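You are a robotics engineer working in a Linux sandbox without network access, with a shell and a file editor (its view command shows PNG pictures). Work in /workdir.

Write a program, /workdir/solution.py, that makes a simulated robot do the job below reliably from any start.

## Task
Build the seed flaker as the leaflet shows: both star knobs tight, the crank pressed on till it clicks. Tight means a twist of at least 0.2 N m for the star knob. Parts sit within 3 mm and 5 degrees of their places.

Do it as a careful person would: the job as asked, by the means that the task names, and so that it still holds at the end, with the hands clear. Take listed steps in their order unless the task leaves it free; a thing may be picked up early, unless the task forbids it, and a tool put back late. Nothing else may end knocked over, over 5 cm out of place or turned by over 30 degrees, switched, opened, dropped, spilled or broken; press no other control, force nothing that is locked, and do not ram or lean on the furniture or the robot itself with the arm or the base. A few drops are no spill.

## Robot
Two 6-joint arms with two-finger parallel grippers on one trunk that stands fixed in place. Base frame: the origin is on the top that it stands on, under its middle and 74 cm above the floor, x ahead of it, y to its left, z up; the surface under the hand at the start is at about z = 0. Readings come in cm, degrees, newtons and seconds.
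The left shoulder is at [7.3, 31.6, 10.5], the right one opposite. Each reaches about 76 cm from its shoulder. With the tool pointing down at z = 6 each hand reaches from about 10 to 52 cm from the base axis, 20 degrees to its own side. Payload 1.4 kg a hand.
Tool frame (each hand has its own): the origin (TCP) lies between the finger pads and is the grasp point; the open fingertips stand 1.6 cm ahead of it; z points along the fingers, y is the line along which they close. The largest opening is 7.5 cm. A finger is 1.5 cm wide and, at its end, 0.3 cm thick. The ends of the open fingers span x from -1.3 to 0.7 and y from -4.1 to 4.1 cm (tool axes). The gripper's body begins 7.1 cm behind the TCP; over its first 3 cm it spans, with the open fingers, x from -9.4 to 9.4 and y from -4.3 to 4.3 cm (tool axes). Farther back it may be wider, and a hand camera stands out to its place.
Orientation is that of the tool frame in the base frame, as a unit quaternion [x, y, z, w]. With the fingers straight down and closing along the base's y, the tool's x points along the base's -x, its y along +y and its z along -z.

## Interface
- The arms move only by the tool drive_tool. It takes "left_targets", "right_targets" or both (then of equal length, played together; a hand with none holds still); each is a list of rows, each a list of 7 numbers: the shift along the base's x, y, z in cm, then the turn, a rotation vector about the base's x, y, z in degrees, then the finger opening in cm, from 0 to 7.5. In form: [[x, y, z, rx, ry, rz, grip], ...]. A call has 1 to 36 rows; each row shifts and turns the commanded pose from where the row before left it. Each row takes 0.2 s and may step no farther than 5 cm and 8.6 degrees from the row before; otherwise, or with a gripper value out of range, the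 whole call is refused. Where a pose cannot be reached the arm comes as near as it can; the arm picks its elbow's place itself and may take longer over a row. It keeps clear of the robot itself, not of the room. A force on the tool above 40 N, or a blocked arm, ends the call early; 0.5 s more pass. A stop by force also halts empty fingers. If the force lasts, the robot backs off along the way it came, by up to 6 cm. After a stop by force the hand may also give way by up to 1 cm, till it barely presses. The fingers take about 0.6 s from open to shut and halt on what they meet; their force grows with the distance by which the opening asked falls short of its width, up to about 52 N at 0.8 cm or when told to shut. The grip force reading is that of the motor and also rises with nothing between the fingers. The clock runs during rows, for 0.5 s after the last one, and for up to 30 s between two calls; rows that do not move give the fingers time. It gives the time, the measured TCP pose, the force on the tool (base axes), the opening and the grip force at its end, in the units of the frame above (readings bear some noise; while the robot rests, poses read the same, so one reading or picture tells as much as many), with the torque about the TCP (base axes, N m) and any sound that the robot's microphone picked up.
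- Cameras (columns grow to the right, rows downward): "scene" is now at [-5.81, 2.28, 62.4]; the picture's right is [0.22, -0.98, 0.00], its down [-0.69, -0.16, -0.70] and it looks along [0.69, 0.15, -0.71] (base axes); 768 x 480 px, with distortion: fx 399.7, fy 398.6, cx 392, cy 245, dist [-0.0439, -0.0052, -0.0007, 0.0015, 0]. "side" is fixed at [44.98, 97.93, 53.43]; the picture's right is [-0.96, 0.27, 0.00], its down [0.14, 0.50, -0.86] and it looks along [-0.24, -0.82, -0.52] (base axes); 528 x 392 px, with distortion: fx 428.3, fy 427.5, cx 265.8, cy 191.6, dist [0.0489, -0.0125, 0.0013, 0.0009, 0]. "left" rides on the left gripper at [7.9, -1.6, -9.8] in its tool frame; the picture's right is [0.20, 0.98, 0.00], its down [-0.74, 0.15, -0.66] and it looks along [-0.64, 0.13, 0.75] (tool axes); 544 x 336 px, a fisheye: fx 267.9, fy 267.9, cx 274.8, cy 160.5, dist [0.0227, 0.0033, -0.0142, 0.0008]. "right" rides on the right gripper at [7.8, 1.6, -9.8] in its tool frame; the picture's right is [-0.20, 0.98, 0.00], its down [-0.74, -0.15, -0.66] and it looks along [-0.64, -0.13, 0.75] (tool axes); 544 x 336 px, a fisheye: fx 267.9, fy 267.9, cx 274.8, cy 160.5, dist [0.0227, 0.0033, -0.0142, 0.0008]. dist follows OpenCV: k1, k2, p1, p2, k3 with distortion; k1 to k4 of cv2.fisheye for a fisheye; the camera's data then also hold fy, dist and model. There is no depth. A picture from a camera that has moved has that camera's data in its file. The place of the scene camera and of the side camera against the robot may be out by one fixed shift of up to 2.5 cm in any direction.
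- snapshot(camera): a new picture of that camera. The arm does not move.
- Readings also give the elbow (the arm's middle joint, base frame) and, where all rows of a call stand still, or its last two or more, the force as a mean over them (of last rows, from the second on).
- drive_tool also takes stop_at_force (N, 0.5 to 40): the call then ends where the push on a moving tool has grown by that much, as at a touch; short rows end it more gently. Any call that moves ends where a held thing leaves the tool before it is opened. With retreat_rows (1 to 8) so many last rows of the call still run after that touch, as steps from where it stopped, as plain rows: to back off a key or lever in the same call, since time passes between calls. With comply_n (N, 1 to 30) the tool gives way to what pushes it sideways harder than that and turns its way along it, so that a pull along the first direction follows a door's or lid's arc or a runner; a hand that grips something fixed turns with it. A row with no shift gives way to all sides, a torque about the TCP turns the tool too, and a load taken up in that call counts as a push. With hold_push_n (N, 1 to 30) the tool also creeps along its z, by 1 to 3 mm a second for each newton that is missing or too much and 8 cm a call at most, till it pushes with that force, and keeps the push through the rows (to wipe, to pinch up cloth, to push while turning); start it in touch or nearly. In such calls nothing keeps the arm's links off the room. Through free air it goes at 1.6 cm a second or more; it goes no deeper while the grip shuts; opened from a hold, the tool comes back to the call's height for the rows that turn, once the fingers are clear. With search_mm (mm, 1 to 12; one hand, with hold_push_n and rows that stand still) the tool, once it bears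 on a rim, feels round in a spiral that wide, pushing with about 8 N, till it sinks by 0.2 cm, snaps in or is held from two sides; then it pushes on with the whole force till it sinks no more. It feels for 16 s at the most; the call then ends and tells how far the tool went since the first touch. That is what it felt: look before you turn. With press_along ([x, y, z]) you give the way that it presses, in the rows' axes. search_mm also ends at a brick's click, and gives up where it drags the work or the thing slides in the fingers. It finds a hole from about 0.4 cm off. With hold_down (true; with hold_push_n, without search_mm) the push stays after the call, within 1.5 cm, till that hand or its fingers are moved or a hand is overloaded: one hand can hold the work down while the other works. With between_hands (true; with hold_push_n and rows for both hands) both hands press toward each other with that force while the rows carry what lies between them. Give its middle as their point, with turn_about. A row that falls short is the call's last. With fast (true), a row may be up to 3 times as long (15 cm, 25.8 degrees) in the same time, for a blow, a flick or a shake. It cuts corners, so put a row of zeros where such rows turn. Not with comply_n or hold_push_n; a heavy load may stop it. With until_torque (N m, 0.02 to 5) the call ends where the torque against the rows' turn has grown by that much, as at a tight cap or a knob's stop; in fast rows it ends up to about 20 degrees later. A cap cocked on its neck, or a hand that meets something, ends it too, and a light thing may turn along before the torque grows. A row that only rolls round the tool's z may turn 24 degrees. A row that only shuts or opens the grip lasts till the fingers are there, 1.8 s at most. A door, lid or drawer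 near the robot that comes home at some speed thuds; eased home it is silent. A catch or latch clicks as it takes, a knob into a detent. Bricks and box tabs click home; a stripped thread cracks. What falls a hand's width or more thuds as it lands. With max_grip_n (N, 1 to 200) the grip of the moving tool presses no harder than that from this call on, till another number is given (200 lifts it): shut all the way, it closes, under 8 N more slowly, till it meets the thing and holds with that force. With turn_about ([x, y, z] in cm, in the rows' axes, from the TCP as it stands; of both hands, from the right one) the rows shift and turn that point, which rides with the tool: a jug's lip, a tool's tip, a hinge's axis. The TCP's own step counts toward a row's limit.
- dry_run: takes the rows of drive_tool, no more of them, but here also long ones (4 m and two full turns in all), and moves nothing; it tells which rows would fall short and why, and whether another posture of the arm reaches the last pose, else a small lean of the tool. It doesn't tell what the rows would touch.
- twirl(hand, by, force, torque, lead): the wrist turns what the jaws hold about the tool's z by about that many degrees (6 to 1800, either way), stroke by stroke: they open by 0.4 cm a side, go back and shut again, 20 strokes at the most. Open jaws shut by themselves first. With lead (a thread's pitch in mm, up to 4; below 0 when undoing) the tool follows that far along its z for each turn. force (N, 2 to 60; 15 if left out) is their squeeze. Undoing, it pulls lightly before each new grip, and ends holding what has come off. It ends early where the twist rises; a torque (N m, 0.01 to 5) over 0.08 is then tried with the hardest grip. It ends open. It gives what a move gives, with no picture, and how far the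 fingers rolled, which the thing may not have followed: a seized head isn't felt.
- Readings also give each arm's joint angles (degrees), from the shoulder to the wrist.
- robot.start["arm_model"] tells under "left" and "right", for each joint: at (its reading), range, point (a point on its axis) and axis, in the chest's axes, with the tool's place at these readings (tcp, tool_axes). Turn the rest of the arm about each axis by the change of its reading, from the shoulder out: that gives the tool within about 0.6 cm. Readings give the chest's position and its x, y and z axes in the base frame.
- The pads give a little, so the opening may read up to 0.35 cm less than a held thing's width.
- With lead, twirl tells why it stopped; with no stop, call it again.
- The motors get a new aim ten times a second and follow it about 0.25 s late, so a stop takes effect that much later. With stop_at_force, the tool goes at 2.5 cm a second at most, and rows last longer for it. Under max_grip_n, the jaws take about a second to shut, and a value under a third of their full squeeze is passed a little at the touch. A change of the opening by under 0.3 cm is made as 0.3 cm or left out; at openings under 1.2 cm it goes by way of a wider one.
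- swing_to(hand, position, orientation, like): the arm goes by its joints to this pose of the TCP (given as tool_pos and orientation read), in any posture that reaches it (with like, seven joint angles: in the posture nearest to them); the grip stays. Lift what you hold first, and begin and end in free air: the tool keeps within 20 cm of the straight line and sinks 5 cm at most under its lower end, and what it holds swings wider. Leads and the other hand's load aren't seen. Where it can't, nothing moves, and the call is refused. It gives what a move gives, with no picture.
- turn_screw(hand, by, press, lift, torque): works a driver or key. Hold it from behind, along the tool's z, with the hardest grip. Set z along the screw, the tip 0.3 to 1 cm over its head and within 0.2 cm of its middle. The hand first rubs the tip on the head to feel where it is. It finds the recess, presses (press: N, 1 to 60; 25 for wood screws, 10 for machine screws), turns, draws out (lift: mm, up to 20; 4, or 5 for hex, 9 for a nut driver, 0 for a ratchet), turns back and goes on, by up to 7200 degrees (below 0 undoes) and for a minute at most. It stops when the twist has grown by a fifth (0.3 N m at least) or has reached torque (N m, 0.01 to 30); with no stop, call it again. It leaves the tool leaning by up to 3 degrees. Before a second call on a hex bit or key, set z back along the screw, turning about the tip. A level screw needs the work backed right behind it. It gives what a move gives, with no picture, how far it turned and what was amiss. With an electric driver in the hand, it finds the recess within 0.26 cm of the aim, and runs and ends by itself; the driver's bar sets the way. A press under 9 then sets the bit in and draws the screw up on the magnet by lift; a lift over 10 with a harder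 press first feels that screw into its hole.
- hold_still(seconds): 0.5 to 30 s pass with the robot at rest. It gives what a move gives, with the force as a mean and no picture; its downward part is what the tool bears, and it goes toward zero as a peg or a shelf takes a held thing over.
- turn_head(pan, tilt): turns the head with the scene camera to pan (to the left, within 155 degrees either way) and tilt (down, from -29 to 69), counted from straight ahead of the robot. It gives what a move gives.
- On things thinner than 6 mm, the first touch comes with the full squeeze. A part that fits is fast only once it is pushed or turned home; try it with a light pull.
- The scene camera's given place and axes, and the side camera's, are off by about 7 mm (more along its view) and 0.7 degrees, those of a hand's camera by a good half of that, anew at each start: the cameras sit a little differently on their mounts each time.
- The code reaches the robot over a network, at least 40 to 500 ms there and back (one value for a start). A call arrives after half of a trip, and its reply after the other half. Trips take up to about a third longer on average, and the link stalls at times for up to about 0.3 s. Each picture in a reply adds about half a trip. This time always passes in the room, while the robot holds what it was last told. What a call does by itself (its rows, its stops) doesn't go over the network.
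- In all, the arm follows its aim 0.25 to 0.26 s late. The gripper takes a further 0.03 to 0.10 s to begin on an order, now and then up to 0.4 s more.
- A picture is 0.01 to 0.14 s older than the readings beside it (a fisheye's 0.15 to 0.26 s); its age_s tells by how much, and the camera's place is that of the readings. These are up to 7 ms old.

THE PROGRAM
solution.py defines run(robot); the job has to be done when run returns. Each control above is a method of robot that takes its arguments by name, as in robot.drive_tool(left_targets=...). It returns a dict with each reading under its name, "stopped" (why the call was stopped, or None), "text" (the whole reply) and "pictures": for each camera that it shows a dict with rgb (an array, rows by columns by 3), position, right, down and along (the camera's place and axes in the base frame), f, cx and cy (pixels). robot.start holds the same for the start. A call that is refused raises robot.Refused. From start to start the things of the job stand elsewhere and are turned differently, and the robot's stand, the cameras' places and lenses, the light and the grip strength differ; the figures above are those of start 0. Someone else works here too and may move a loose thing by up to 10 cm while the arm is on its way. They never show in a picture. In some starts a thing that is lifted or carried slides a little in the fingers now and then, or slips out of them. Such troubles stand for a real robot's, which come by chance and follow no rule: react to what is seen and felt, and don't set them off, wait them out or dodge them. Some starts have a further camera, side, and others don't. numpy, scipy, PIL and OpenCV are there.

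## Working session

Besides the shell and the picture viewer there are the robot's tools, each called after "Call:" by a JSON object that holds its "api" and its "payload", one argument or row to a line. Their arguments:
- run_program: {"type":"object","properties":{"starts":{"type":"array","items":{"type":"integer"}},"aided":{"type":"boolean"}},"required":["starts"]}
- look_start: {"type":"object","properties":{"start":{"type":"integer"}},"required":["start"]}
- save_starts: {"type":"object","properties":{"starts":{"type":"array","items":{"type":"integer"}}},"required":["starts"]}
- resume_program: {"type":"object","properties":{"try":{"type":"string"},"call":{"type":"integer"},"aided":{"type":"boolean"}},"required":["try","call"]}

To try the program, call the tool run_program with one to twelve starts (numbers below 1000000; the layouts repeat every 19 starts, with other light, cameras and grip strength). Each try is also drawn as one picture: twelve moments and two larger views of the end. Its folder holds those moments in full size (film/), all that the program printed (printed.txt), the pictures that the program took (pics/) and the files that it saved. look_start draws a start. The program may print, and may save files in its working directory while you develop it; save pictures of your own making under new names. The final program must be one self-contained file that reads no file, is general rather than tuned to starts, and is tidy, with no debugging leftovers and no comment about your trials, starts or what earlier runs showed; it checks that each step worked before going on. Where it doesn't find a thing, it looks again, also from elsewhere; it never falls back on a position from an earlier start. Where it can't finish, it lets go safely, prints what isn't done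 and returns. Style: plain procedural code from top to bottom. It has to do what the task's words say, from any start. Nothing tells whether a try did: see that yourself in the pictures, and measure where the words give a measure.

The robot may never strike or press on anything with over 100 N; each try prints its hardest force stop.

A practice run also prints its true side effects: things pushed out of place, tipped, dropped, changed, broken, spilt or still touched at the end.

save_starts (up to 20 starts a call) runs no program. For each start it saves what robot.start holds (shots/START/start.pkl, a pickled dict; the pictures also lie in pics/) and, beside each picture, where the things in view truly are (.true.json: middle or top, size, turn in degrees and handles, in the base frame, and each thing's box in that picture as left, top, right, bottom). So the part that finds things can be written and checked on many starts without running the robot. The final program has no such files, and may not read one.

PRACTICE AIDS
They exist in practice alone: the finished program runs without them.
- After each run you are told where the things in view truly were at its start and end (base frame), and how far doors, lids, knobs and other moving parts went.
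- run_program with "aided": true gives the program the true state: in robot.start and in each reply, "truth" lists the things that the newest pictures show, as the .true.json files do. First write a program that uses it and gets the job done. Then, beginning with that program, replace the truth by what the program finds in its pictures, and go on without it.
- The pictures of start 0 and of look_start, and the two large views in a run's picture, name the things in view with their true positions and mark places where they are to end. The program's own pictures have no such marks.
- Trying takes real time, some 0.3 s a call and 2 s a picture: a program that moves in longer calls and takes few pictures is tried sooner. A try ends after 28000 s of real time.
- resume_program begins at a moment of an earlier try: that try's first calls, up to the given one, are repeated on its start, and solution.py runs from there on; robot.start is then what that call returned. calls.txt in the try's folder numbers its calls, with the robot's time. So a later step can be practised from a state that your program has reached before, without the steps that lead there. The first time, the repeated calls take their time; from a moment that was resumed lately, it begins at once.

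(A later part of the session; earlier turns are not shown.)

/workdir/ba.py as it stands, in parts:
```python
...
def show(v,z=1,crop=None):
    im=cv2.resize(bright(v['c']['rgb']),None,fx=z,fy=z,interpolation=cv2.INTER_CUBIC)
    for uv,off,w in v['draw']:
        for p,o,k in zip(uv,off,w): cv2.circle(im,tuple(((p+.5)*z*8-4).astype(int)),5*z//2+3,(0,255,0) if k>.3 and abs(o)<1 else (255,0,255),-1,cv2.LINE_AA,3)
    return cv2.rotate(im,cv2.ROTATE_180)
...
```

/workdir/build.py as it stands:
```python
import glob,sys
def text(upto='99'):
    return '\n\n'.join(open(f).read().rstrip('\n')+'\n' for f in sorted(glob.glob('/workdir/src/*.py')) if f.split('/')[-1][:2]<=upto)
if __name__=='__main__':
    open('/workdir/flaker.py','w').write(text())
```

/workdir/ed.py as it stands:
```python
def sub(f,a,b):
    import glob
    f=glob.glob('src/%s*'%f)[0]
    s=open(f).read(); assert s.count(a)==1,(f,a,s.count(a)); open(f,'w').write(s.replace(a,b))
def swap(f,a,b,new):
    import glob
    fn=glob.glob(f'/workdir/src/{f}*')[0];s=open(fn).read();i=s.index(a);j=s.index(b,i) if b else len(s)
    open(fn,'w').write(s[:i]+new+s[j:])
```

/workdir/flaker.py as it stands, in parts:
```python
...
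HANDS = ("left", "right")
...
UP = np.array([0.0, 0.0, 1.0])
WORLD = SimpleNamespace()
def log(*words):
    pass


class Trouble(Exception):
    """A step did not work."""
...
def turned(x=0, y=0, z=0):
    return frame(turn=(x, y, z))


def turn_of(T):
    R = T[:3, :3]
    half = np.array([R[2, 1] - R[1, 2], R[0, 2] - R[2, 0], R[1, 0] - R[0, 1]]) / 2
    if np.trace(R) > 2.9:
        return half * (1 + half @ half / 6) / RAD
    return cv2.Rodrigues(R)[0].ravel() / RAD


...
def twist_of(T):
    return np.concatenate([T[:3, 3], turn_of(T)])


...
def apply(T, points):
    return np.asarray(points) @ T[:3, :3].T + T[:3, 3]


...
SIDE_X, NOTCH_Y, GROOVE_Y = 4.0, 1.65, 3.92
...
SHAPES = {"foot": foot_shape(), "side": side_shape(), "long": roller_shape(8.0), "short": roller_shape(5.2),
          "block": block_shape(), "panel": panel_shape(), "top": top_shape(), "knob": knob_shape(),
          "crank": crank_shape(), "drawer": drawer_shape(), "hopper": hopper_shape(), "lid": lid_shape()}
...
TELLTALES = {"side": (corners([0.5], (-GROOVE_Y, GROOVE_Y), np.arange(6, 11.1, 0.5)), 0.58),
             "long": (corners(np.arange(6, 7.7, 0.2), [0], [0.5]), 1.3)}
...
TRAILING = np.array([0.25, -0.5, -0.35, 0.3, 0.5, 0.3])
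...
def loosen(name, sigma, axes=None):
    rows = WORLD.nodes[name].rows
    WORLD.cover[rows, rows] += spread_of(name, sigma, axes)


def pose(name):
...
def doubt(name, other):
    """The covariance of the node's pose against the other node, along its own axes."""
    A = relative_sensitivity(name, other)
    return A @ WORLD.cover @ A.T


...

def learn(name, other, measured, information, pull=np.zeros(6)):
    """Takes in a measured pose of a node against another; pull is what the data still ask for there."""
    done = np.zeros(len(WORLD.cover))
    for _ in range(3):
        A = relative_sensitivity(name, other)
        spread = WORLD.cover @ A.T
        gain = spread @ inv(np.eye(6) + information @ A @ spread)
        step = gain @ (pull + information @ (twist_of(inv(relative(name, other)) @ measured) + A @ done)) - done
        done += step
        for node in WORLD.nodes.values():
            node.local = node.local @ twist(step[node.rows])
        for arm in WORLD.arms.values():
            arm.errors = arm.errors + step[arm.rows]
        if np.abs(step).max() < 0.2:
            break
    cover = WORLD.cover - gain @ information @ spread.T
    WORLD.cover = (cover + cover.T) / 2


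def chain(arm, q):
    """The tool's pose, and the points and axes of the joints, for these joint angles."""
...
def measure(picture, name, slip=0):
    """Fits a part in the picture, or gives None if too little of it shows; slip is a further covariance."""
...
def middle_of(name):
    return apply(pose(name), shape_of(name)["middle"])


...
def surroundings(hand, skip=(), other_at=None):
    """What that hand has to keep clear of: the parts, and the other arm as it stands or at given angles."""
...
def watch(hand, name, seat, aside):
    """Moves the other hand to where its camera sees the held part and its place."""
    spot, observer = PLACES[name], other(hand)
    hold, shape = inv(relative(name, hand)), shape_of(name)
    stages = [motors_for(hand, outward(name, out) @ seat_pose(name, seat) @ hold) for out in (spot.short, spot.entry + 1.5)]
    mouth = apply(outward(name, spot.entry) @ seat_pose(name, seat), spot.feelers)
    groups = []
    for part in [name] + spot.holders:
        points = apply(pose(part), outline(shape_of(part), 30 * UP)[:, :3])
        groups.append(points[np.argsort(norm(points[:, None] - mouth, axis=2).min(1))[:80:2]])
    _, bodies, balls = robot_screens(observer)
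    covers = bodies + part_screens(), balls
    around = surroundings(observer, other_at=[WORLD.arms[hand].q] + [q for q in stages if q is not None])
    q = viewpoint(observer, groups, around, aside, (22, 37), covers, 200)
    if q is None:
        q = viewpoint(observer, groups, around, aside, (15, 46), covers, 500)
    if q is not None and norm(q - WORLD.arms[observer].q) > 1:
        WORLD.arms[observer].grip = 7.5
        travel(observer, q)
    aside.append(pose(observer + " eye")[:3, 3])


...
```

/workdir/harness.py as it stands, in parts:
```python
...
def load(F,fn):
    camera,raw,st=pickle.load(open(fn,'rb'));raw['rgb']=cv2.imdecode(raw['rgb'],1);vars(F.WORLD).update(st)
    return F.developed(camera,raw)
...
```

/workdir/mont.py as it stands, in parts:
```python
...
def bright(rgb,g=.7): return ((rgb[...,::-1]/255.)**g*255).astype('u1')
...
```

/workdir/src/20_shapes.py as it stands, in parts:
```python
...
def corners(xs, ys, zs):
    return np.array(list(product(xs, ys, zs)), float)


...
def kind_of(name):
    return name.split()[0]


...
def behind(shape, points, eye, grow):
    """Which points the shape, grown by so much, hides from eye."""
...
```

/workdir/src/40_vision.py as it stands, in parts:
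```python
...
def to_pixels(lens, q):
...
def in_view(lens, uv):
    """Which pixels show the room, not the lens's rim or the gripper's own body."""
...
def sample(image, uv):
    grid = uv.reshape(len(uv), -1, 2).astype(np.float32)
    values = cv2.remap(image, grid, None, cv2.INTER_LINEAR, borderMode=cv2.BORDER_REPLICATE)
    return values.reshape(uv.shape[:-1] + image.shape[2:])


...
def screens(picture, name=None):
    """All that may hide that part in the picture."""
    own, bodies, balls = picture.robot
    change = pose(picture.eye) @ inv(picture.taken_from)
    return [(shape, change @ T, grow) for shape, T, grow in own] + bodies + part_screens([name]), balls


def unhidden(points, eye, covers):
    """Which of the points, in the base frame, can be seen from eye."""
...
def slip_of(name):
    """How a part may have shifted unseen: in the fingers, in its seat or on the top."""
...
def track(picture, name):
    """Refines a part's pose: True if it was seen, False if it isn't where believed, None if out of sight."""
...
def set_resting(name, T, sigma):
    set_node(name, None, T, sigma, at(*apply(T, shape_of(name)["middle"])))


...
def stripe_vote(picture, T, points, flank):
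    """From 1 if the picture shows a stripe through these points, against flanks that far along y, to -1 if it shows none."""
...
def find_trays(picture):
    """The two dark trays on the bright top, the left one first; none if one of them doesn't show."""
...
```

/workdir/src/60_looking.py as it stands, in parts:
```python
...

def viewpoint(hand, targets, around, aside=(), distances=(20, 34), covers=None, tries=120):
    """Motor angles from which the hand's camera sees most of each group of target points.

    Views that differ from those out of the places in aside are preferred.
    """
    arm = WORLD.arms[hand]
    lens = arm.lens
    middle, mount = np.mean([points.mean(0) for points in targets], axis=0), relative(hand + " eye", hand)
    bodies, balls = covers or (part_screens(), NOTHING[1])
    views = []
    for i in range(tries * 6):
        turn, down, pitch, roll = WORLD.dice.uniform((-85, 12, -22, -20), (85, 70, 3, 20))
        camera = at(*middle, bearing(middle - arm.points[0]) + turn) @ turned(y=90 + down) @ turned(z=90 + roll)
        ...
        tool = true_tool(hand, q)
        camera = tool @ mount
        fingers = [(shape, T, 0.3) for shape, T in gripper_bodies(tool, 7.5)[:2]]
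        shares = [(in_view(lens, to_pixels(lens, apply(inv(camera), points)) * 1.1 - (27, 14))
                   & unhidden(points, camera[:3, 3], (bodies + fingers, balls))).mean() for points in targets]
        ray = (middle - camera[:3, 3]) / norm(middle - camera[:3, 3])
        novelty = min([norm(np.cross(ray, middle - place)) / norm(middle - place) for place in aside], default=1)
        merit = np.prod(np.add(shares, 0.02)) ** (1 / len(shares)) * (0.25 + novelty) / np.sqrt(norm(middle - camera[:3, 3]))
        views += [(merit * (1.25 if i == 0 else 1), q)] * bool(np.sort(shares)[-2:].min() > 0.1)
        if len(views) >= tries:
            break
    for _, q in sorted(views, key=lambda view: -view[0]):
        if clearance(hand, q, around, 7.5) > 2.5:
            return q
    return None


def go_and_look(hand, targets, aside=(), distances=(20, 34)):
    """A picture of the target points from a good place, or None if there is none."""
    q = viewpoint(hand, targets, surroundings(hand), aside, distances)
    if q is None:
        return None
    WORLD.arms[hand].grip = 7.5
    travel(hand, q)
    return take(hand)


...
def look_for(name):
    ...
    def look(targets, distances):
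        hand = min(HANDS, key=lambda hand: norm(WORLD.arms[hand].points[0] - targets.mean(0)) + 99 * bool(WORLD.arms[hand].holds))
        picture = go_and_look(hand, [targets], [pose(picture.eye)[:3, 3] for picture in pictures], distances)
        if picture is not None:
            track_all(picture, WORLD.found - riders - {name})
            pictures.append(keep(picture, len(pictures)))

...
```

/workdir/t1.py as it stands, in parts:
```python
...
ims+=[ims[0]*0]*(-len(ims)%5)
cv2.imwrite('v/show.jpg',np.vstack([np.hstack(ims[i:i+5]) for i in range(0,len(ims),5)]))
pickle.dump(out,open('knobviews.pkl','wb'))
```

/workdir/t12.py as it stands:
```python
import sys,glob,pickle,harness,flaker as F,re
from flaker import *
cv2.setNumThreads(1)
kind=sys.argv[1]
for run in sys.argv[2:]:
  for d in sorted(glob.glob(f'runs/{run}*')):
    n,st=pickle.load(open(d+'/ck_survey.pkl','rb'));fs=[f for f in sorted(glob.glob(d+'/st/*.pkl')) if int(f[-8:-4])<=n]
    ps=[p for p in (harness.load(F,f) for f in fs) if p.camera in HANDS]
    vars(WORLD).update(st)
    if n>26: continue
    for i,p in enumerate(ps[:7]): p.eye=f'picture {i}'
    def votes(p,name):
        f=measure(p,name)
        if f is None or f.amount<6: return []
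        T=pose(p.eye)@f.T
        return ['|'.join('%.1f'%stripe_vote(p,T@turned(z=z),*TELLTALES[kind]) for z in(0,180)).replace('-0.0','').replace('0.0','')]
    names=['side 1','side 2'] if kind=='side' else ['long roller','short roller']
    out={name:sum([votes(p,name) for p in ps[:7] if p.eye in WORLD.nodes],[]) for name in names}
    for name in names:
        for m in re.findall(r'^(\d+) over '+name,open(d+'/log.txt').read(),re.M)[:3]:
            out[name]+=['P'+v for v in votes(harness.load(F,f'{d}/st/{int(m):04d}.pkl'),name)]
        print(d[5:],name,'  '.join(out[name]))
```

```bash
cd /workdir; cat > /tmp/e2.py <<'E'
from ed import sub,swap
swap('40','def stripe_vote(','def find_trays(','''def stripe_vote(picture, name, T):
    """From 1 if the picture shows the part's telltale stripe where the pose T would have it, to -1 if it shows none."""
    body, points, flank, normal = TELLTALES[kind_of(name)]
    camera, across = pose(picture.eye), corners([0], np.array([-1, -0.2, 0, 0.2, 1]) * flank, [0])
    eye = apply(inv(T), camera[:3, 3])
    uv = to_pixels(picture.lens, apply(inv(camera) @ T, points[:, None] + across))
    shown = (in_view(picture.lens, uv).all(1) & (norm(uv[:, 0] - uv[:, 4], axis=1) > 5) & ~behind(body, points, eye, 0)
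             & unhidden(apply(T, points), camera[:3, 3], screens(picture, name)))
    logs = np.log(sample(picture.image, uv).mean(2) + 0.02)
    first, second = logs[:, 1:4] - logs[:, :1], logs[:, 1:4] - logs[:, 4:]
    contrast = (np.minimum(np.abs(first), np.abs(second)) * (first * second > 0)).max(1)
    frontal = (eye - points) @ normal / norm(eye - points, axis=1)
    return np.mean(np.clip(contrast / 0.1 - 1.5, -1, 1) * np.clip(frontal / 0.35 - 1, 0, 1) * shown)


''')
swap('20','TELLTALES = {','PARTS = (','''TELLTALES = {"side": (SHAPES["side"], corners([0.72], (-GROOVE_Y, GROOVE_Y), np.arange(6, 11.1, 0.5)), 0.58, (1, 0, 0))}
TELLTALES["long"] = TELLTALES["short"] = SHAPES["short"], corners(np.arange(6, 7.7, 0.2), [0], [0]), 1.1, UP
''')
E
python3 - <<'E'
exec(open('/tmp/e2.py').read())
E
python3 build.py; sed -i 's/stripe_vote(p,T@turned(z=z),\*TELLTALES\[kind\])/stripe_vote(p,name,T@turned(z=z))/' t12.py; python3 t12.py side 036 038 2>&1 | cut -c1-250; python3 t12.py long 036 038 2>&1 | cut -c1-200
```

```text
036_start2 side 1 0.3|  |-0.4  |  0.5|  P|
036_start2 side 2 |  0.7|  |  P|
036_start4 side 1 |  0.3|  |-0.7  |-0.5  |  P|
036_start4 side 2 |  |-0.3  |  |  |  P|
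036_start9 side 1 0.5|  |  |-0.5  |  P|  P|
036_start9 side 2 |-0.3  |  0.4|  |  P|  P|
038_start10 side 1 |  0.3|  |  |-0.8  |  P|  P|
038_start10 side 2 |-0.3  0.8|  P|  P|
038_start12 side 1 |-0.3  |  0.5|  |  |  |  |-0.6  P|  P|  P|
038_start12 side 2 |  -0.2|  |  |  |0.2  P|  P|
038_start15 side 1 |-0.5  0.3|  |  |  |-0.5  |  P|  P|
038_start15 side 2 0.5|  |-0.1  |  |  |  |
038_start16 side 1 |0.5  |  |  |  P|  P|
038_start16 side 2 |-0.5  |  |  |  |  P|  P|
036_start2 long roller 1.0|  -0.2|-0.1  1.0|-0.7  P0.7|  P0.7|
036_start2 short roller |-1.0  -0.1|0.3  -0.6|-0.5  P|-0.7  P|-0.7
036_start4 long roller |-0.6  0.3|  P-0.5|  P0.5|
036_start4 short roller |-0.4  -0.9|-1.0  |  -0.6|  P|-0.5  P|-0.4
036_start9 long roller 0.3|-0.7  0.8|  -0.9|  P-0.8|  P0.8|  P0.8|
036_start9 short roller -0.3|  -0.8|-0.9  |-1.0  |-1.0  P|-0.7  P|-0.8  P|-0.7
038_start10 long roller -0.4|  -0.5|-0.2  0.2|  0.1|  P0.5|  P0.5|
038_start10 short roller 0.2|-0.4  |  -0.1|-0.2  |0.3  |-1.0  P|-0.5  P|-0.5
038_start12 long roller -0.9|-0.6  0.8|  0.7|-1.0  P0.8|
038_start12 short roller 0.4|  -0.4|-0.6  -0.5|-1.0  -0.9|-1.0  P|-0.7  P|-0.7  P|-0.4
038_start15 long roller |-0.4  0.2|  1.0|-0.5
038_start15 short roller -1.0|-1.0  |-0.4  -0.8|-0.9
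038_start16 long roller |  |  |-1.0  -0.3|-1.0  |0.1  P-0.3|  P-0.8|  P-0.7|
038_start16 short roller -0.3|0.2  |-0.2  P|0.5  P|0.5
```

```bash
cd /workdir; cat > t14.py <<'E'
import sys,glob,pickle,harness,flaker as F,re,dbg
from flaker import *
ims=[]
def crop(p,name):
    f=measure(p,name)
    if f is None or f.amount<6: return
    T=pose(p.eye)@f.T;b,pts,fl,_=TELLTALES['long'];z=5
    im=cv2.resize(dbg.bright(p.lens['rgb']),None,fx=z,fy=z,interpolation=cv2.INTER_CUBIC)
    uv=to_pixels(p.lens,apply(f.T,pts[::4,None]+corners([0],(-fl,0,fl),[0]))).reshape(-1,2)
    for u in uv: cv2.circle(im,tuple(((u+.5)*z).astype(int).tolist()),2,(0,255,0),-1)
    c=cv2.getRectSubPix(im,(300,300),tuple((uv.mean(0)*z).tolist()));cv2.putText(c,'%.1f'%stripe_vote(p,name,T),(5,25),0,.8,(0,255,255),2);ims.append(c)
for run in sys.argv[1:]:
    d='runs/'+run
    n,st=pickle.load(open(d+'/ck_survey.pkl','rb'));fs=[f for f in sorted(glob.glob(d+'/st/*.pkl')) if int(f[-8:-4])<=n]
    ps=[p for p in (harness.load(F,f) for f in fs) if p.camera in HANDS]
    vars(WORLD).update(st)
    for i,p in enumerate(ps[:7]): p.eye=f'picture {i}';crop(p,'long roller')
    for m in re.findall(r'^(\d+) over long',open(d+'/log.txt').read(),re.M)[:2]: crop(harness.load(F,f'{d}/st/{int(m):04d}.pkl'),'long roller')
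ims+=[ims[0]*0]*(-len(ims)%6)
cv2.imwrite('v/show.jpg',np.vstack([np.hstack(ims[i:i+6]) for i in range(0,len(ims),6)]))
E
python3 t14.py 036_start4 036_start9 038_start10 038_start12
```

```text
(no output)
```

View /workdir/v/show.jpg

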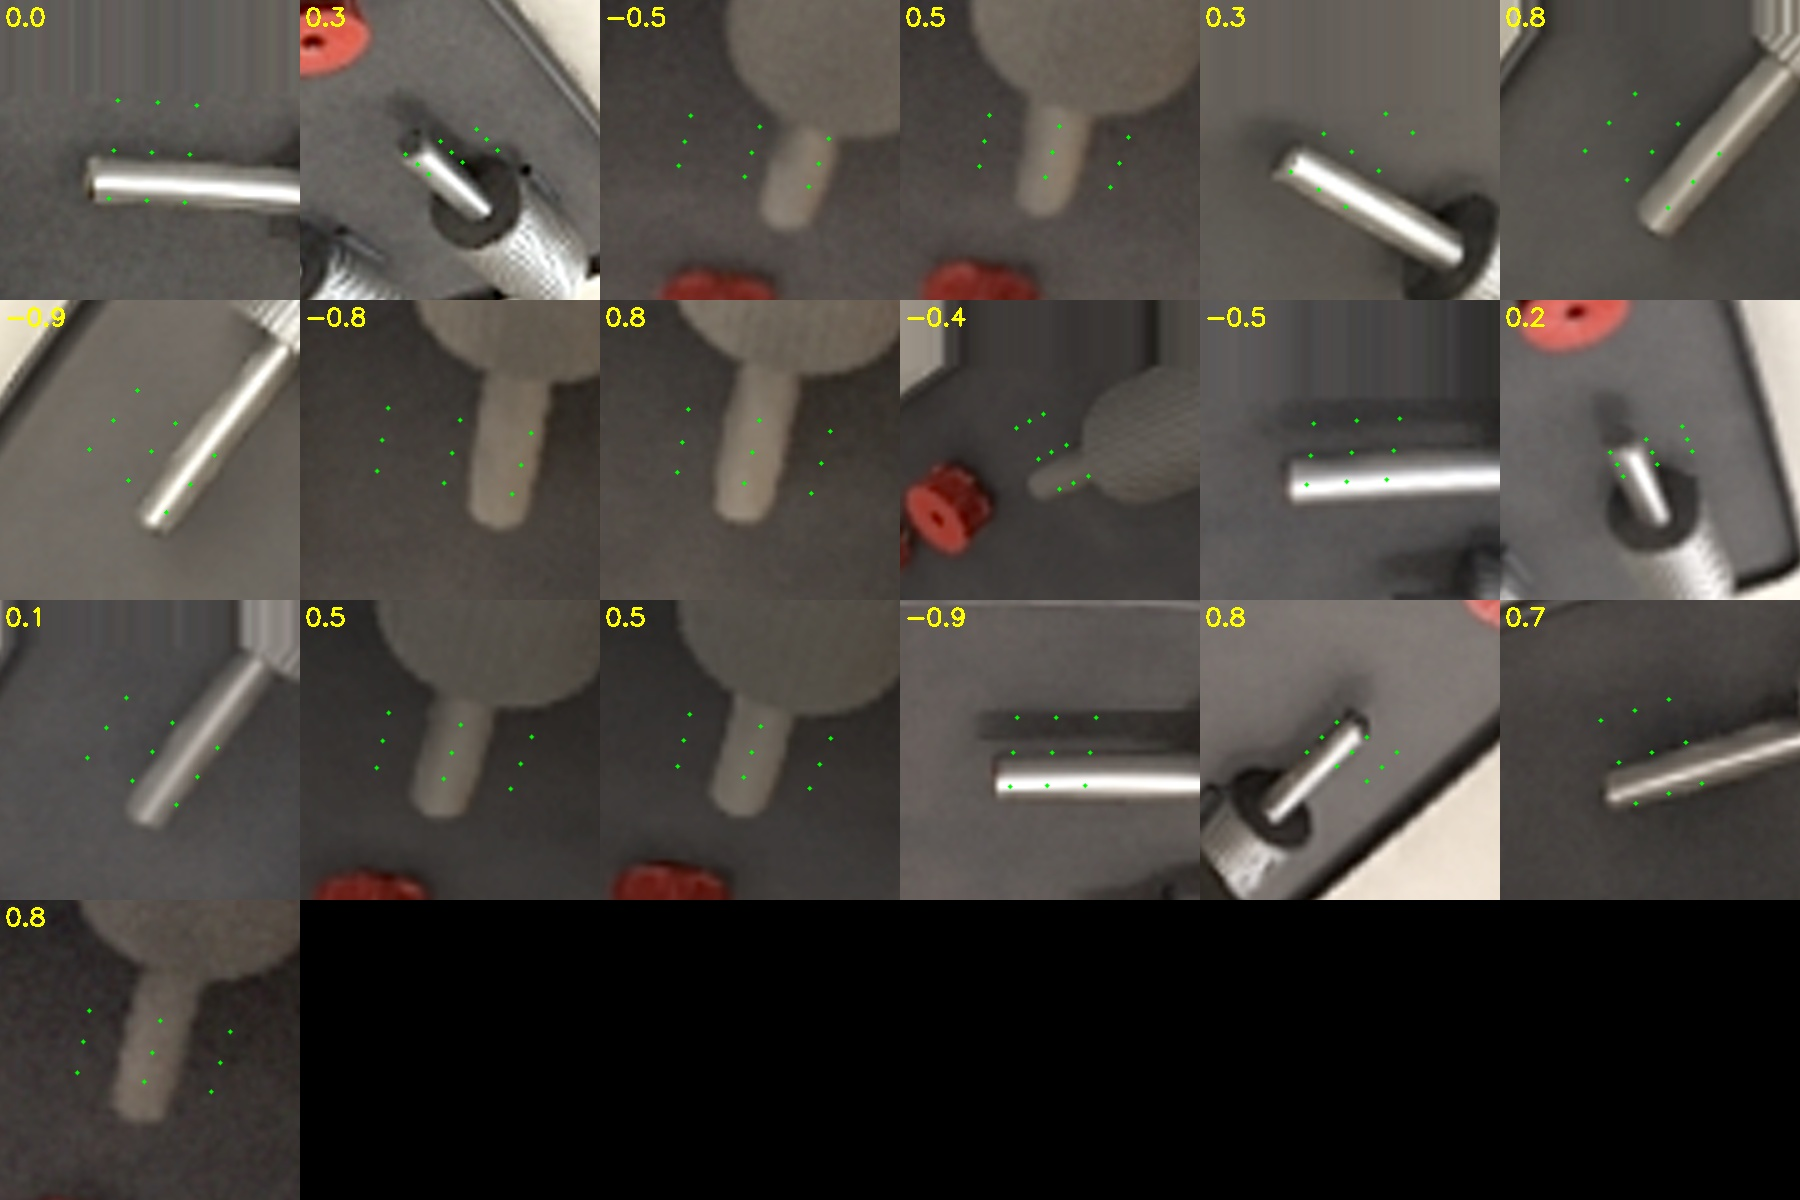

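```bash
cd /workdir; ls shots | head -30 | tr '\n' ' '; ls shots/16 shots/16/pics; python3 - <<'E'
import json,glob,pickle,flaker as F,numpy as np
np.set_printoptions(precision=2,suppress=True)
from flaker import *
for s in (10,12,16):
    t={}
    for f in glob.glob(f'shots/{s}/pics/*.true.json'):
        j=json.load(open(f));j=j if isinstance(j,list) else j.get('things',j)
        for x in j:
            if 'roll' in x['name'] or 'side' in x['name']: t[x['name']]={k:v for k,v in x.items() if k not in('box','name')}
    for k in sorted(t): print(k,t[k])
    n,st=pickle.load(open(f'runs/038_start{s}/ck_survey.pkl','rb'));vars(WORLD).update(st)
    for k in ('long roller','short roller','side 1','side 2'): print('  ',k,middle_of(k),twist_of(pose(k))[3:],np.sqrt(np.diag(doubt(k,None))))
E
```

```text
0 1 10 11 12 13 14 15 16 17 18 2 3 4 5 6 7 8 9 shots/16:
pics
start.pkl

shots/16/pics:
000_left.json
000_left.png
000_left.true.json
000_right.json
000_right.png
000_right.true.json
000_scene.json
000_scene.png
000_scene.true.json
000_side.json
000_side.png
000_side.true.json
flaker side {'centre': [43.8, 38.3, 7.0], 'size': [1.4, 9.6, 13.2], 'yaw': 98.0, 'tilt': 0, 'foot_top_z': [0.4, 13.6]}
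long roller {'centre': [26.5, -4.4, 2.0], 'size': [3.2, 3.2, 13.2], 'yaw': 0.0, 'tilt': 90, 'foot_top_z': [0.1, 3.8]}
short roller {'centre': [33.2, -3.0, 2.0], 'size': [3.2, 3.2, 10.4], 'yaw': 0.0, 'tilt': 90, 'foot_top_z': [0.1, 3.8]}
   long roller [25.65 -4.35  1.94] [  0.25   0.24 -89.71] [0.11 0.11 0.02 0.25 0.17 0.42]
   short roller [32.37 -2.96  1.94] [ 0.3  -0.3  90.49] [0.1  0.11 0.02 0.25 0.19 0.62]
   side 1 [43.73 38.61  6.98] [-0.03  0.1  97.52] [0.1  0.11 0.02 0.13 0.12 0.23]
   side 2 [42.85 45.07  6.98] [ -0.11   0.12 -82.42] [0.1  0.12 0.02 0.14 0.15 0.27]
flaker side {'centre': [43.7, 36.9, 7.0], 'size': [1.4, 9.6, 13.2], 'yaw': 88.0, 'tilt': 0, 'foot_top_z': [0.4, 13.6]}
long roller {'centre': [26.5, -4.4, 2.0], 'size': [3.2, 3.2, 13.2], 'yaw': 0.0, 'tilt': 90, 'foot_top_z': [0.1, 3.8]}
short roller {'centre': [33.2, -3.0, 2.0], 'size': [3.2, 3.2, 10.4], 'yaw': 0.0, 'tilt': 90, 'foot_top_z': [0.1, 3.8]}
   long roller [27.49 -3.23  1.92] [  0.07   0.07 -89.71] [0.1  0.11 0.02 0.25 0.19 0.4 ]
   short roller [34.16 -1.79  1.98] [-0.03  0.03 90.42] [0.1  0.11 0.02 0.25 0.22 0.59]
   side 1 [45.29 38.34  6.98] [-0.02 -0.03 88.6 ] [0.1  0.11 0.02 0.15 0.13 0.22]
   side 2 [45.41 44.92  6.97] [ 0.01 -0.01 88.83] [0.1  0.12 0.02 0.16 0.13 0.24]
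flaker side {'centre': [44.2, 40.3, 7.0], 'size': [1.4, 9.6, 13.2], 'yaw': 89.0, 'tilt': 8, 'foot_top_z': [0.4, 13.7]}
long roller {'centre': [26.5, -4.4, 2.0], 'size': [3.2, 3.2, 13.2], 'yaw': 0.0, 'tilt': 90, 'foot_top_z': [0.1, 3.8]}
short roller {'centre': [33.2, -3.0, 2.0], 'size': [3.2, 3.2, 10.4], 'yaw': 0.0, 'tilt': 90, 'foot_top_z': [0.1, 3.8]}
   long roller [32.54 -2.66  2.01] [ 0.3  -0.31 88.22] [0.16 0.12 0.03 0.25 0.22 0.53]
   short roller [25.06 -3.32  1.95] [ 0.05 -0.05 88.86] [0.11 0.12 0.03 0.25 0.23 0.6 ]
   side 1 [44.46 45.55  6.97] [ 0.15 -0.07 88.79] [0.1  0.12 0.02 0.16 0.13 0.24]
   side 2 [44.35 37.82  6.98] [ 0.04  0.03 75.4 ] [0.1  0.14 0.03 0.22 0.21 0.44]
```

```bash
cd /workdir; cat > /tmp/e2.py <<'E'
from ed import sub,swap
swap('40','def stripe_vote(','def find_trays(','''def stripe_vote(picture, name, T):
    """From 1 if the picture shows the part's telltale stripe where the pose T would have it, to -1 if it shows none."""
    body, points, flank, normal = TELLTALES[kind_of(name)]
    camera, across = pose(picture.eye), corners([0], np.arange(-8, 9) * flank / 5, [0])
    eye = apply(inv(T), camera[:3, 3])
    uv = to_pixels(picture.lens, apply(inv(camera) @ T, points[:, None] + across))
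    shown = (in_view(picture.lens, uv).all(1) & (norm(uv[:, 0] - uv[:, 5], axis=1) > 2.5) & ~behind(body, points, eye, 0)
             & unhidden(apply(T, points), camera[:3, 3], screens(picture, name)))
    if shown.sum() < 3:
        return 0
    profile = np.median(np.log(sample(picture.image, uv[shown]).mean(2) + 0.02), axis=0)
    first, second = profile[5:-5] - profile[:-10], profile[5:-5] - profile[10:]
    contrast = (np.minimum(np.abs(first), np.abs(second)) * (first * second > 0)).max()
    frontal = (eye - points) @ normal / norm(eye - points, axis=1)
    return np.clip(contrast / 0.1 - 1.6, -1, 1) * np.mean(np.clip(frontal / 0.35 - 1, 0, 1) * shown)


''')
E
python3 - <<'E'
exec(open('/tmp/e2.py').read())
E
python3 build.py; python3 t12.py side 036 038 2>&1 | cut -c1-250; python3 t12.py long 036 038 2>&1 | cut -c1-200
```

```text
036_start2 side 1 0.3|  |-0.4  |  0.5|  P|
036_start2 side 2 |  0.8|  |  P|
036_start4 side 1 |  0.2|  |-0.8  |-0.5  |  P|
036_start4 side 2 |  |-0.3  |  |  |  P|
036_start9 side 1 0.5|  |  |-0.5  |  P|  P|
036_start9 side 2 |-0.3  |  0.5|  |  P|  P|
038_start10 side 1 |  0.3|  |  |-1.0  |  P|  P|
038_start10 side 2 |-0.3  0.8|  P|  P|
038_start12 side 1 |-0.4  |  0.6|  |  |  |  |-1.0  P|  P|  P|
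038_start12 side 2 |  -0.2|  |  |  |0.2  P|  P|
038_start15 side 1 |-0.5  0.5|  |  |  |-0.5  |  P|  P|
038_start15 side 2 0.5|  |-0.1  |  |  |  |
038_start16 side 1 |0.5  |  |  |  P|  P|
038_start16 side 2 |-0.5  |  |  |  |  P|  P|
036_start2 long roller 1.0|  0.5|-0.1  1.0|-0.7  P0.7|  P0.7|
036_start2 short roller |-1.0  -0.1|0.5  -0.6|-1.0  P|-0.7  P|-0.7
036_start4 long roller |-1.0  0.3|  P0.5|  P0.5|
036_start4 short roller |-0.4  -1.0|-1.0  |0.2  -0.8|  P|-0.5  P|-0.5
036_start9 long roller |-0.9  1.0|  1.0|  P0.8|  P0.8|  P0.8|
036_start9 short roller -0.3|  -0.8|-1.0  |-1.0  |-1.0  P|-0.8  P|-0.7  P|-0.6
038_start10 long roller 0.4|  |-0.3  0.4|  1.0|  P0.5|  P0.5|
038_start10 short roller 0.8|-0.4  0.3|  -0.1|-0.2  |0.3  |-1.0  P|-0.5  P|-0.5
038_start12 long roller 0.9|-0.6  0.9|  1.0|-1.0  P0.8|
038_start12 short roller 0.6|  -0.4|-0.6  -0.6|-1.0  -1.0|-1.0  P|-0.8  P|-0.7  P|-0.5
038_start15 long roller |  0.4|  1.0|-0.8
038_start15 short roller -1.0|-1.0  |0.4  -0.9|-0.9
038_start16 long roller -0.2|  |  |-1.0  -0.6|-1.0  |0.2  P-0.4|  P-0.8|  P-0.7|
038_start16 short roller -0.5|0.3  |0.2  P|0.5  P|0.5
```

```bash
cd /workdir; cat > /tmp/e3.py <<'E'
from ed import sub,swap
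sub('60','''def viewpoint(hand, targets, around, aside=(), distances=(20, 34), covers=None, tries=120):
    """Motor angles from which the hand's camera sees most of each group of target points.

    Views that differ from those out of the places in aside are preferred.
    """''','''def viewpoint(hand, targets, around, aside=(), distances=(20, 34), facing=None, covers=None, tries=120):
    """Motor angles from which the hand's camera sees most of each group of target points.

    Views that differ from those out of the places in aside are preferred, and those straight against facing.
    """''')
sub('60','''        views += [(merit * (1.25 if i == 0 else 1), q)]''','''        merit *= 1 if facing is None else (1 - ray @ facing) ** 6
        views += [(merit * (1.25 if i == 0 else 1), q)]''')
sub('60','''def go_and_look(hand, targets, aside=(), distances=(20, 34)):''','''def free_hand_near(point):
    return min(HANDS, key=lambda hand: norm(WORLD.arms[hand].points[0] - point) + 99 * bool(WORLD.arms[hand].holds))


def go_and_look(hand, targets, aside=(), distances=(20, 34), facing=None):''')
sub('60','''surroundings(hand), aside, distances)''','''surroundings(hand), aside, distances, facing)''')
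sub('60','''        hand = min(HANDS, key=lambda hand: norm(WORLD.arms[hand].points[0] - targets.mean(0)) + 99 * bool(WORLD.arms[hand].holds))
        picture = go_and_look(hand, [targets], [pose(picture.eye)[:3, 3] for picture in pictures], distances)
''','''        aside = [pose(picture.eye)[:3, 3] for picture in pictures]
        picture = go_and_look(free_hand_near(targets.mean(0)), [targets], aside, distances)
''')
sub('80','''(22, 37), covers, 200)''','''(22, 37), None, covers, 200)''')
sub('80','''(15, 46), covers, 500)''','''(15, 46), None, covers, 500)''')
open('src/60_looking.py','a').write('''

def make_sure(name):
    """A side's faces look alike, and so do the rollers' ends: looks closely for the grooves or the long shaft."""
    bearer = name if kind_of(name) == "side" else "long roller"
    _, points, _, normal = TELLTALES[kind_of(name)]
    votes, places = dict.fromkeys(product(dict.fromkeys([bearer, name]), (0, 180)), 0), []
    for part, turn in list(votes) * 2:
        T = pose(part) @ turned(z=turn)
        targets, facing = apply(T, points + np.multiply(normal, 0.5)), T[:3, :3] @ normal
        picture = go_and_look(free_hand_near(targets[0]), [targets], places, (15, 28), facing)
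        if picture is None:
            continue
        places.append(pose(picture.eye)[:3, 3])
        for part in {bearer, name} & WORLD.found:
            loosen(part, *slip_of(part))
            seen = track(picture, part)
            if seen is False and part == name:
                WORLD.found.discard(name)
                raise Trouble(f"the {name} isn't where it was")
            for turn in (0, 180) if seen else ():
                votes[part, turn] += stripe_vote(picture, part, pose(part) @ turned(z=turn))
        log("votes", votes)
        if np.diff(sorted(votes.values()))[-1] > 1.2:
            break
    part, turn = max(votes, key=votes.get)
    set_resting(part, pose(part) @ turned(z=turn), RESTING + SLIDING * 0.2)
    exchange(part, bearer)
''')
sub('30','''def learn(''','''def exchange(name, other):
    """Lets two parts that look alike change their names."""
    WORLD.nodes[name], WORLD.nodes[other] = WORLD.nodes[other], WORLD.nodes[name]


def learn(''')
E
python3 - <<'E'
exec(open('/tmp/e3.py').read())
E
grep -n "slip_of" src/*.py | cut -c1-150
```

```text
src/40_vision.py:320:def slip_of(name):
src/40_vision.py:337:        wide = measure(picture, name, spread_of(name, *slip_of(name)))
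src/40_vision.py:339:            loosen(name, *slip_of(name))
src/60_looking.py:174:            loosen(part, *slip_of(part))
src/80_handling.py:16:        loosen(arm.holds, *slip_of(arm.holds))
src/86_knob.py:56:                loosen(name, *slip_of(name))
```

```bash
cd /workdir; W=260 ./lg 038_start12 1094 1232 | grep -v ' [lr][0-9]*} .*) $' | grep -v "look for.* 0 0$\|CHECK" | sed 's/pic \(left\|right\) .*\(|panel 2 [^|]*|panel 2 [^|]*\)$/pic \2/' | cut -c1-140 | grep -v "pic \(left\|right\) |[^p]" | head -70
```

```text
1094 TROUBLE the panel 1 doesn't go in
1094 TROUBLE SKIP panel 1 the panel 1 doesn't go in
1095 pic left |panel 1 q0.83 c0.43 s0 a12 
1100 pic left |panel 1 q0.72 c0.43 s1 a12 
1102 set down panel 1 [-0.93 0.73 0.05 1.36 -0.58 -2.99]
1106 pic |panel 2 q0.21 c0.42 s6 a14 BAD |panel 2 wide q0.24 c0.42 s7 a9 BAD
1106 TROUBLE the panel 2 isn't where it was
1117 look for panel 2 [22.48 0.68 0. ] 2.0228930154544433 [21.83 1.09 2.02 76.17 78.13 64.62]
1121 look for panel 2 [24.52 0.91 0. ] 4.168002546690173 [21.81 1.03 1.93 75.25 77.7 65.53]
1124 pic left |panel 2 q0.75 c0.28 s3 a18 
1124 over panel 2 [-0.26 -1.49 1.22 -0.69 -1.8 2.93]
1126 pic |panel 2 q0.26 c0.38 s1 a17 BAD |panel 2 wide q0.54 c0.32 s0 a17 BAD
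1126 TROUBLE the panel 2 isn't where it was
1134 pic |panel 2 q0.64 c0.77 s2 a12 |panel 2 wide q0.66 c0.75 s0 a12 
1134 look for panel 2 [48.41 54.34 0. ] 1.9193590339303634 [48.66 54.53 0.46 2.83 2.35 88.72]
1138 pic |panel 2 wide q0.57 c0.88 s0 a13 |panel 2 q0.74 c0.69 s1 a17 
1138 look for panel 2 [48.58 54.27 0. ] 1.9257312832864624 [48.9 54.58 0.43 0.37 0.33 88.63]
1140 pic |panel 2 q0.56 c0.30 s1 a16 BAD |panel 2 wide q0.57 c0.29 s1 a16 BAD
1140 TROUBLE the panel 2 isn't where it was
1146 pic |panel 2 wide q0.68 c0.82 s0 a18 |panel 2 q0.80 c0.52 s4 a13 
1146 look for panel 2 [48.67 54.33 0. ] 1.1361958432522359 [48.92 54.42 0.42 0.04 0.17 88.63]
1150 pic |panel 2 q0.74 c0.69 s7 a13 |panel 2 q0.74 c0.24 s2 a17 
1150 look for panel 2 [48.68 54.17 0. ] 2.3577469354244203 [48.64 54.51 0.44 2.59 2.38 88.88]
1152 pic left |panel 2 q0.80 c0.30 s5 a17 
1152 over panel 2 [ 0.09 -1.01 0.78 0.46 -0.31 2.25]
1154 pic left |panel 2 q0.74 c0.29 s2 a16 
1154 over panel 2 [-0.35 -1.06 0.46 0.7 -0.28 1.88]
1156 pic left |panel 2 q0.79 c0.26 s1 a16 
1156 over panel 2 [-0.46 -1.34 0.55 1.03 -0.55 1.77]
1158 pic left |panel 2 q0.74 c0.23 s0 a16 
1158 over panel 2 [-0.35 -1.23 0.68 0.83 -0.35 1.91]
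1160 at panel 2 [-0.72 -1.67 0.71 1.55 -0.79 1.34] 0.0
1164 TROUBLE the panel 2 has slipped out
1185 look for panel 2 [35.5 47.32 0. ] 1.0921076184808722 [48.58 54.63 0.43 -0. 0.01 89.23]
1189 pic |panel 2 q0.59 c0.39 s6 a18 |panel 2 wide q0.63 c0.39 s1 a18
1189 look for panel 2 [48.33 54.38 0. ] 1.1308046845546413 [48.46 54.61 0.43 -0.26 -0.18 88.22]
1191 pic |panel 2 q0.56 c0.29 s5 a17 BAD |panel 2 wide q0.58 c0.31 s1 a17 
1191 TROUBLE the panel 2 isn't where it was
1199 look for panel 2 [48.2 54.36 0. ] 2.3294166420212394 [48.84 54.42 0.38 -3.04 -2.15 88.25]
1203 pic |panel 2 q0.83 c0.26 s1 a11 |panel 2 q0.80 c0.24 s1 a13 
1203 look for panel 2 [48.41 54.2 0. ] 2.466402964999726 [48.83 54.49 0.42 -2.68 -2.72 88.48]
1205 pic left |panel 2 q0.82 c0.29 s5 a17 
1205 over panel 2 [-0.69 -1.44 0.71 1.25 -0.84 1.77]
1207 pic left |panel 2 q0.74 c0.27 s6 a17 
1207 over panel 2 [-0.62 -1.35 0.83 1. -0.76 1.67]
1209 pic left |panel 2 q0.81 c0.37 s0 a17 
1209 over panel 2 [-0.69 -1.26 0.9 0.98 -0.35 1.58]
1211 pic left |panel 2 q0.84 c0.30 s1 a17 
1211 over panel 2 [-0.72 -1.28 0.55 0.95 -0.75 1.71]
1213 at panel 2 [-1.87 -2.3 -1.46 4.24 -2.72 1.34] 0.0
1217 TROUBLE the panel 2 has slipped out
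1217 TROUBLE SKIP panel 2 the panel 2 has slipped out
1223 over top [-1.01 1.48 1.3 0.28 -0.93 2.87]
1225 over top [-0.17 0.75 1.12 0.81 0.4 1.67]
1227 over top [-0.21 0.7 0.98 0.46 0.47 1.79]
1229 over top [-0.26 0.7 1.02 0.34 0.49 1.65]
1231 at top [-0.79 0.74 -0.37 0.11 -0.12 1.69] 2.09
1231 TROUBLE the fingers didn't close well on the top
```

```bash
cd /workdir; python3 - <<'E'
import pickle,numpy as np
np.set_printoptions(precision=1,suppress=True,linewidth=200)
rec=pickle.load(open('runs/038_start12/rec.pkl','rb'));last=-99
for n,d,f in rec:
    if 'left' in d and f=='settle' and n-last>45 and d['left'][0] is not None:
        print(n,d['left'][1]-d['left'][0],d['left'][1].round());last=n
E
grep -c . runs/038_start12/calls.txt; grep "^[0-9]* drive.*[a-z]\{4,\} [a-z]\{2,\} " runs/038_start12/log.txt | cut -c1-260 | head
```

```text
1701
1372 drive_tool {'left_targets': 18, 'until_torque': 0.25} t=3440 ([29.97, 20.8, 15.4], [0.2, -0.3, 2.1], 2.58) stopped in row 16 (left hand): the torque grew by the amount asked; the commanded pose is now the measured one {'stopped in row 16 (left hand)': 'th
1395 drive_tool {'left_targets': 18, 'until_torque': 0.25} t=3501 ([30.16, 21.02, 15.38], [-0.3, -1.0, 0.0], 2.58) stopped in row 18 (left hand): the torque grew by the amount asked; the commanded pose is now the measured one {'stopped in row 18 (left hand)': 
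1400 drive_tool {'left_targets': 18, 'until_torque': 0.25} t=3510 ([29.78, 20.06, 15.47], [-2.2, 0.0, -0.1], 2.55) stopped in row 3 (left hand): the torque grew by the amount asked; the commanded pose is now the measured one {'stopped in row 3 (left hand)': 't
1545 drive_tool {'left_targets': 18, 'until_torque': 0.25} t=3897 ([31.31, 12.01, 15.76], [-1.2, 1.4, 0.1], 2.52) stopped in row 4 (left hand): the torque grew by the amount asked; the commanded pose is now the measured one {'stopped in row 4 (left hand)': 'th
```

```bash
cd /workdir; cat t5.py | head -30; python3 - <<'E'
import pickle,numpy as np
np.set_printoptions(precision=1,suppress=True,linewidth=200)
rec=pickle.load(open('runs/038_start12/rec.pkl','rb'));last=-99
print({f for n,d,f in rec})
for n,d,f in rec:
    if 'left' in d and f in('settle','travel','line_up','move_to') and n-last>45 and d['left'][0] is not None:
        print(n,f,d['left'][1]-d['left'][0],d['left'][1].round());last=n
E
```

```text
import harness,flaker as F,pickle,sys,glob
from flaker import *
for d in sys.argv[1:]:
    n,st=pickle.load(open(sorted(glob.glob(f'runs/{d}/ck_s*'))[0],'rb'));vars(WORLD).update(st);out=[]
    for n,hs,fn in pickle.load(open(f'runs/{d}/rec.pkl','rb')):
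        for h,(qa,qr,holds,f,t) in hs.items():
            if h=='left' and fn=='settle' and holds is None and (not out or n>out[-1][0]+8):
                a=WORLD.arms[h];e=(chain(a,qr-TRAILING)[0]-chain(a,qa)[0])[:3,3];out.append((n,*(e*10).round().astype(int)))
    print(d,' '.join('%d:%d,%d,%d'%o for o in out))
{'set_grip', 'play'}
```

```bash
cd /workdir; python3 - <<'E'
import pickle,numpy as np,flaker as F
from flaker import *
np.set_printoptions(precision=1,suppress=True,linewidth=200)
for run in ('038_start12','038_start10'):
  rec=pickle.load(open(f'runs/{run}/rec.pkl','rb'));last=-99
  n,st=pickle.load(open(f'runs/{run}/ck_survey.pkl','rb'));vars(WORLD).update(st);a=WORLD.arms['left']
  import re
  L=open(f'runs/{run}/log.txt').read()
  nine={int(m) for m in re.findall(r"^(\d+) drive_tool \{'left_targets': 9\}",L,re.M)}
  for n,d,f in rec:
    if 'left' in d and n in nine and n-last>55 and d['left'][0] is not None:
        qa,qr=d['left'][:2]
        print(n,qr-qa,(chain(a,qr-TRAILING)[0]-chain(a,qa)[0])[:3,3]*10,turn_of(chain(a,qr-TRAILING)[0]@inv(chain(a,qa)[0])));last=n
E
```

```text
27 [ 0.7 -0.4 -0.3  0.3  0.5  0.5] [-1.1 -2.6 -0.7] [-0.   0.1 -0.2]
90 [ 0.5  0.1 -0.3  0.4  0.4  0.8] [-1.3 -1.3 -3.5] [0.3 0.7 0.3]
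155 [-0.2 -0.7 -1.   0.8 -0.1 -0.1] [ 2.  -0.9  4.3] [-0.6  0.2 -0.1]
236 [ 0.1 -0.8  0.5 -0.2  0.8  0.4] [-0.1  1.8 -1.9] [ 0.2 -0.2  0.3]
297 [-0.  -1.4  0.5 -0.1  0.1  0.5] [-0.8  2.3 -0.7] [-0.6  0.1  0.1]
353 [-0.6 -1.1  0.6 -0.2  0.  -0.2] [ 0.1  3.7 -0.9] [-0.5 -0.2  0.3]
410 [-0.9 -0.8  0.4 -0.1 -0.1 -0.6] [ 1.8  4.6 -1.7] [-0.4 -0.1  0.1]
469 [-1.  -0.8  0.4 -0.4 -0.3 -1.1] [ 3.2  4.4 -1.6] [-0.7 -0.4 -0.2]
527 [-1.9 -0.8  0.7 -0.4 -0.7 -2.1] [ 4.5  8.1 -2.6] [-0.9 -0.2 -0.5]
584 [-2.2 -0.2  0.2 -0.2 -1.  -2.7] [ 6.9  8.7 -3.7] [-0.9 -0.1 -0.6]
645 [-2.5 -0.3  0.6 -0.3 -0.6 -2.9] [ 7.  11.9 -5.2] [-0.4 -0.  -0.5]
703 [-2.6 -0.   0.6 -0.4 -0.7 -3.4] [ 8.1 11.9 -6.6] [-0.4  0.  -0.9]
764 [-3.1 -0.3  1.  -0.7 -1.1 -4.1] [ 8.9 13.3 -6.5] [-0.8 -0.2 -1.1]
820 [-2.8 -0.7  1.5 -0.9 -0.9 -4. ] [ 7.3 12.9 -6.6] [-0.8 -0.4 -1.3]
876 [-3.6 -0.3  1.4 -1.  -1.  -5.1] [11.1 16.1 -8.2] [-0.7 -0.5 -1.6]
934 [-3.3 -0.6  1.9 -1.5 -1.1 -5.2] [10.4 14.7 -8.9] [-0.8 -0.8 -2. ]
990 [-3.3 -0.2  1.4 -1.2 -1.1 -5.3] [11.4 14.2 -8.7] [-0.7 -0.7 -2.1]
1049 [-3.4 -0.5  1.7 -1.1 -1.3 -5.7] [10.1 14.9 -8.2] [-0.8 -0.7 -2.4]
1153 [-0.2  3.9 -6.2  0.5  1.3 -3.3] [12.8 13.2 -5.7] [ 1.2  1.  -2.6]
1210 [ 0.1  4.3 -6.8  0.9  1.4 -2.9] [14.8 14.3 -5.2] [ 1.6  0.6 -2.5]
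1271 [ 0.4 -1.   0.6 -0.   0.2  0.5] [-2.9  0.1 -2.3] [-0.2  0.3  0. ]
1443 [ 0.7 -2.1  0.5  0.   0.8  0.9] [-3.   1.4  4.7] [-0.9 -0.3  0.2]
1563 [ 0.1  1.1 -0.9  1.9  0.   1.5] [-0.  -0.2 -8.1] [1.1 1.1 0.2]
1632 [-0.1 -0.8 -0.8  1.4  0.4 -1.3] [-0.7  0.6  3. ] [-0.  -0.7 -0.9]
1690 [ 0.4 -0.7 -0.2  0.4  0.5  0.1] [-1.2 -0.1 -0.4] [ 0.1 -0.  -0.3]
30 [-0.5  1.8  1.  -4.6  0.3  6.1] [  7.5  -5.1 -15.3] [-1.8  0.1  6.3]
107 [ 0.7 -0.5 -0.1  0.3  1.1  0.7] [-1.4 -0.2 -1.4] [ 0.6 -0.1  0.1]
197 [ 0.2 -0.7  0.2  0.1  0.8  0.7] [-0.7  1.  -1.7] [0.2 0.  0.5]
261 [ 0.7 -0.9  0.4 -0.1  1.   1.1] [-1.7 -0.4 -1.4] [ 0.2 -0.3  0.4]
370 [ 0.7 -0.5 -0.5  0.5  0.9  0.7] [-0.6 -1.1  0.8] [ 0.2 -0.2  0. ]
536 [ 0.8 -0.9 -0.1  0.2  1.2  1.3] [-2.1 -0.4  1.2] [-0.2 -0.4  0.6]
649 [ 0.4 -0.6 -0.6  0.8  1.   1.7] [-0.7 -0.4  2. ] [ 0.1 -0.1  1.3]
707 [ 0.7  1.1 -1.   3.8  0.2  4.5] [-3.5  0.3 -8.6] [0.1 1.  0.5]
883 [ 0.6 -0.9 -0.6  0.3  1.1  0.9] [-1.8 -2.2  5.4] [-0.5 -0.3  0.5]
```

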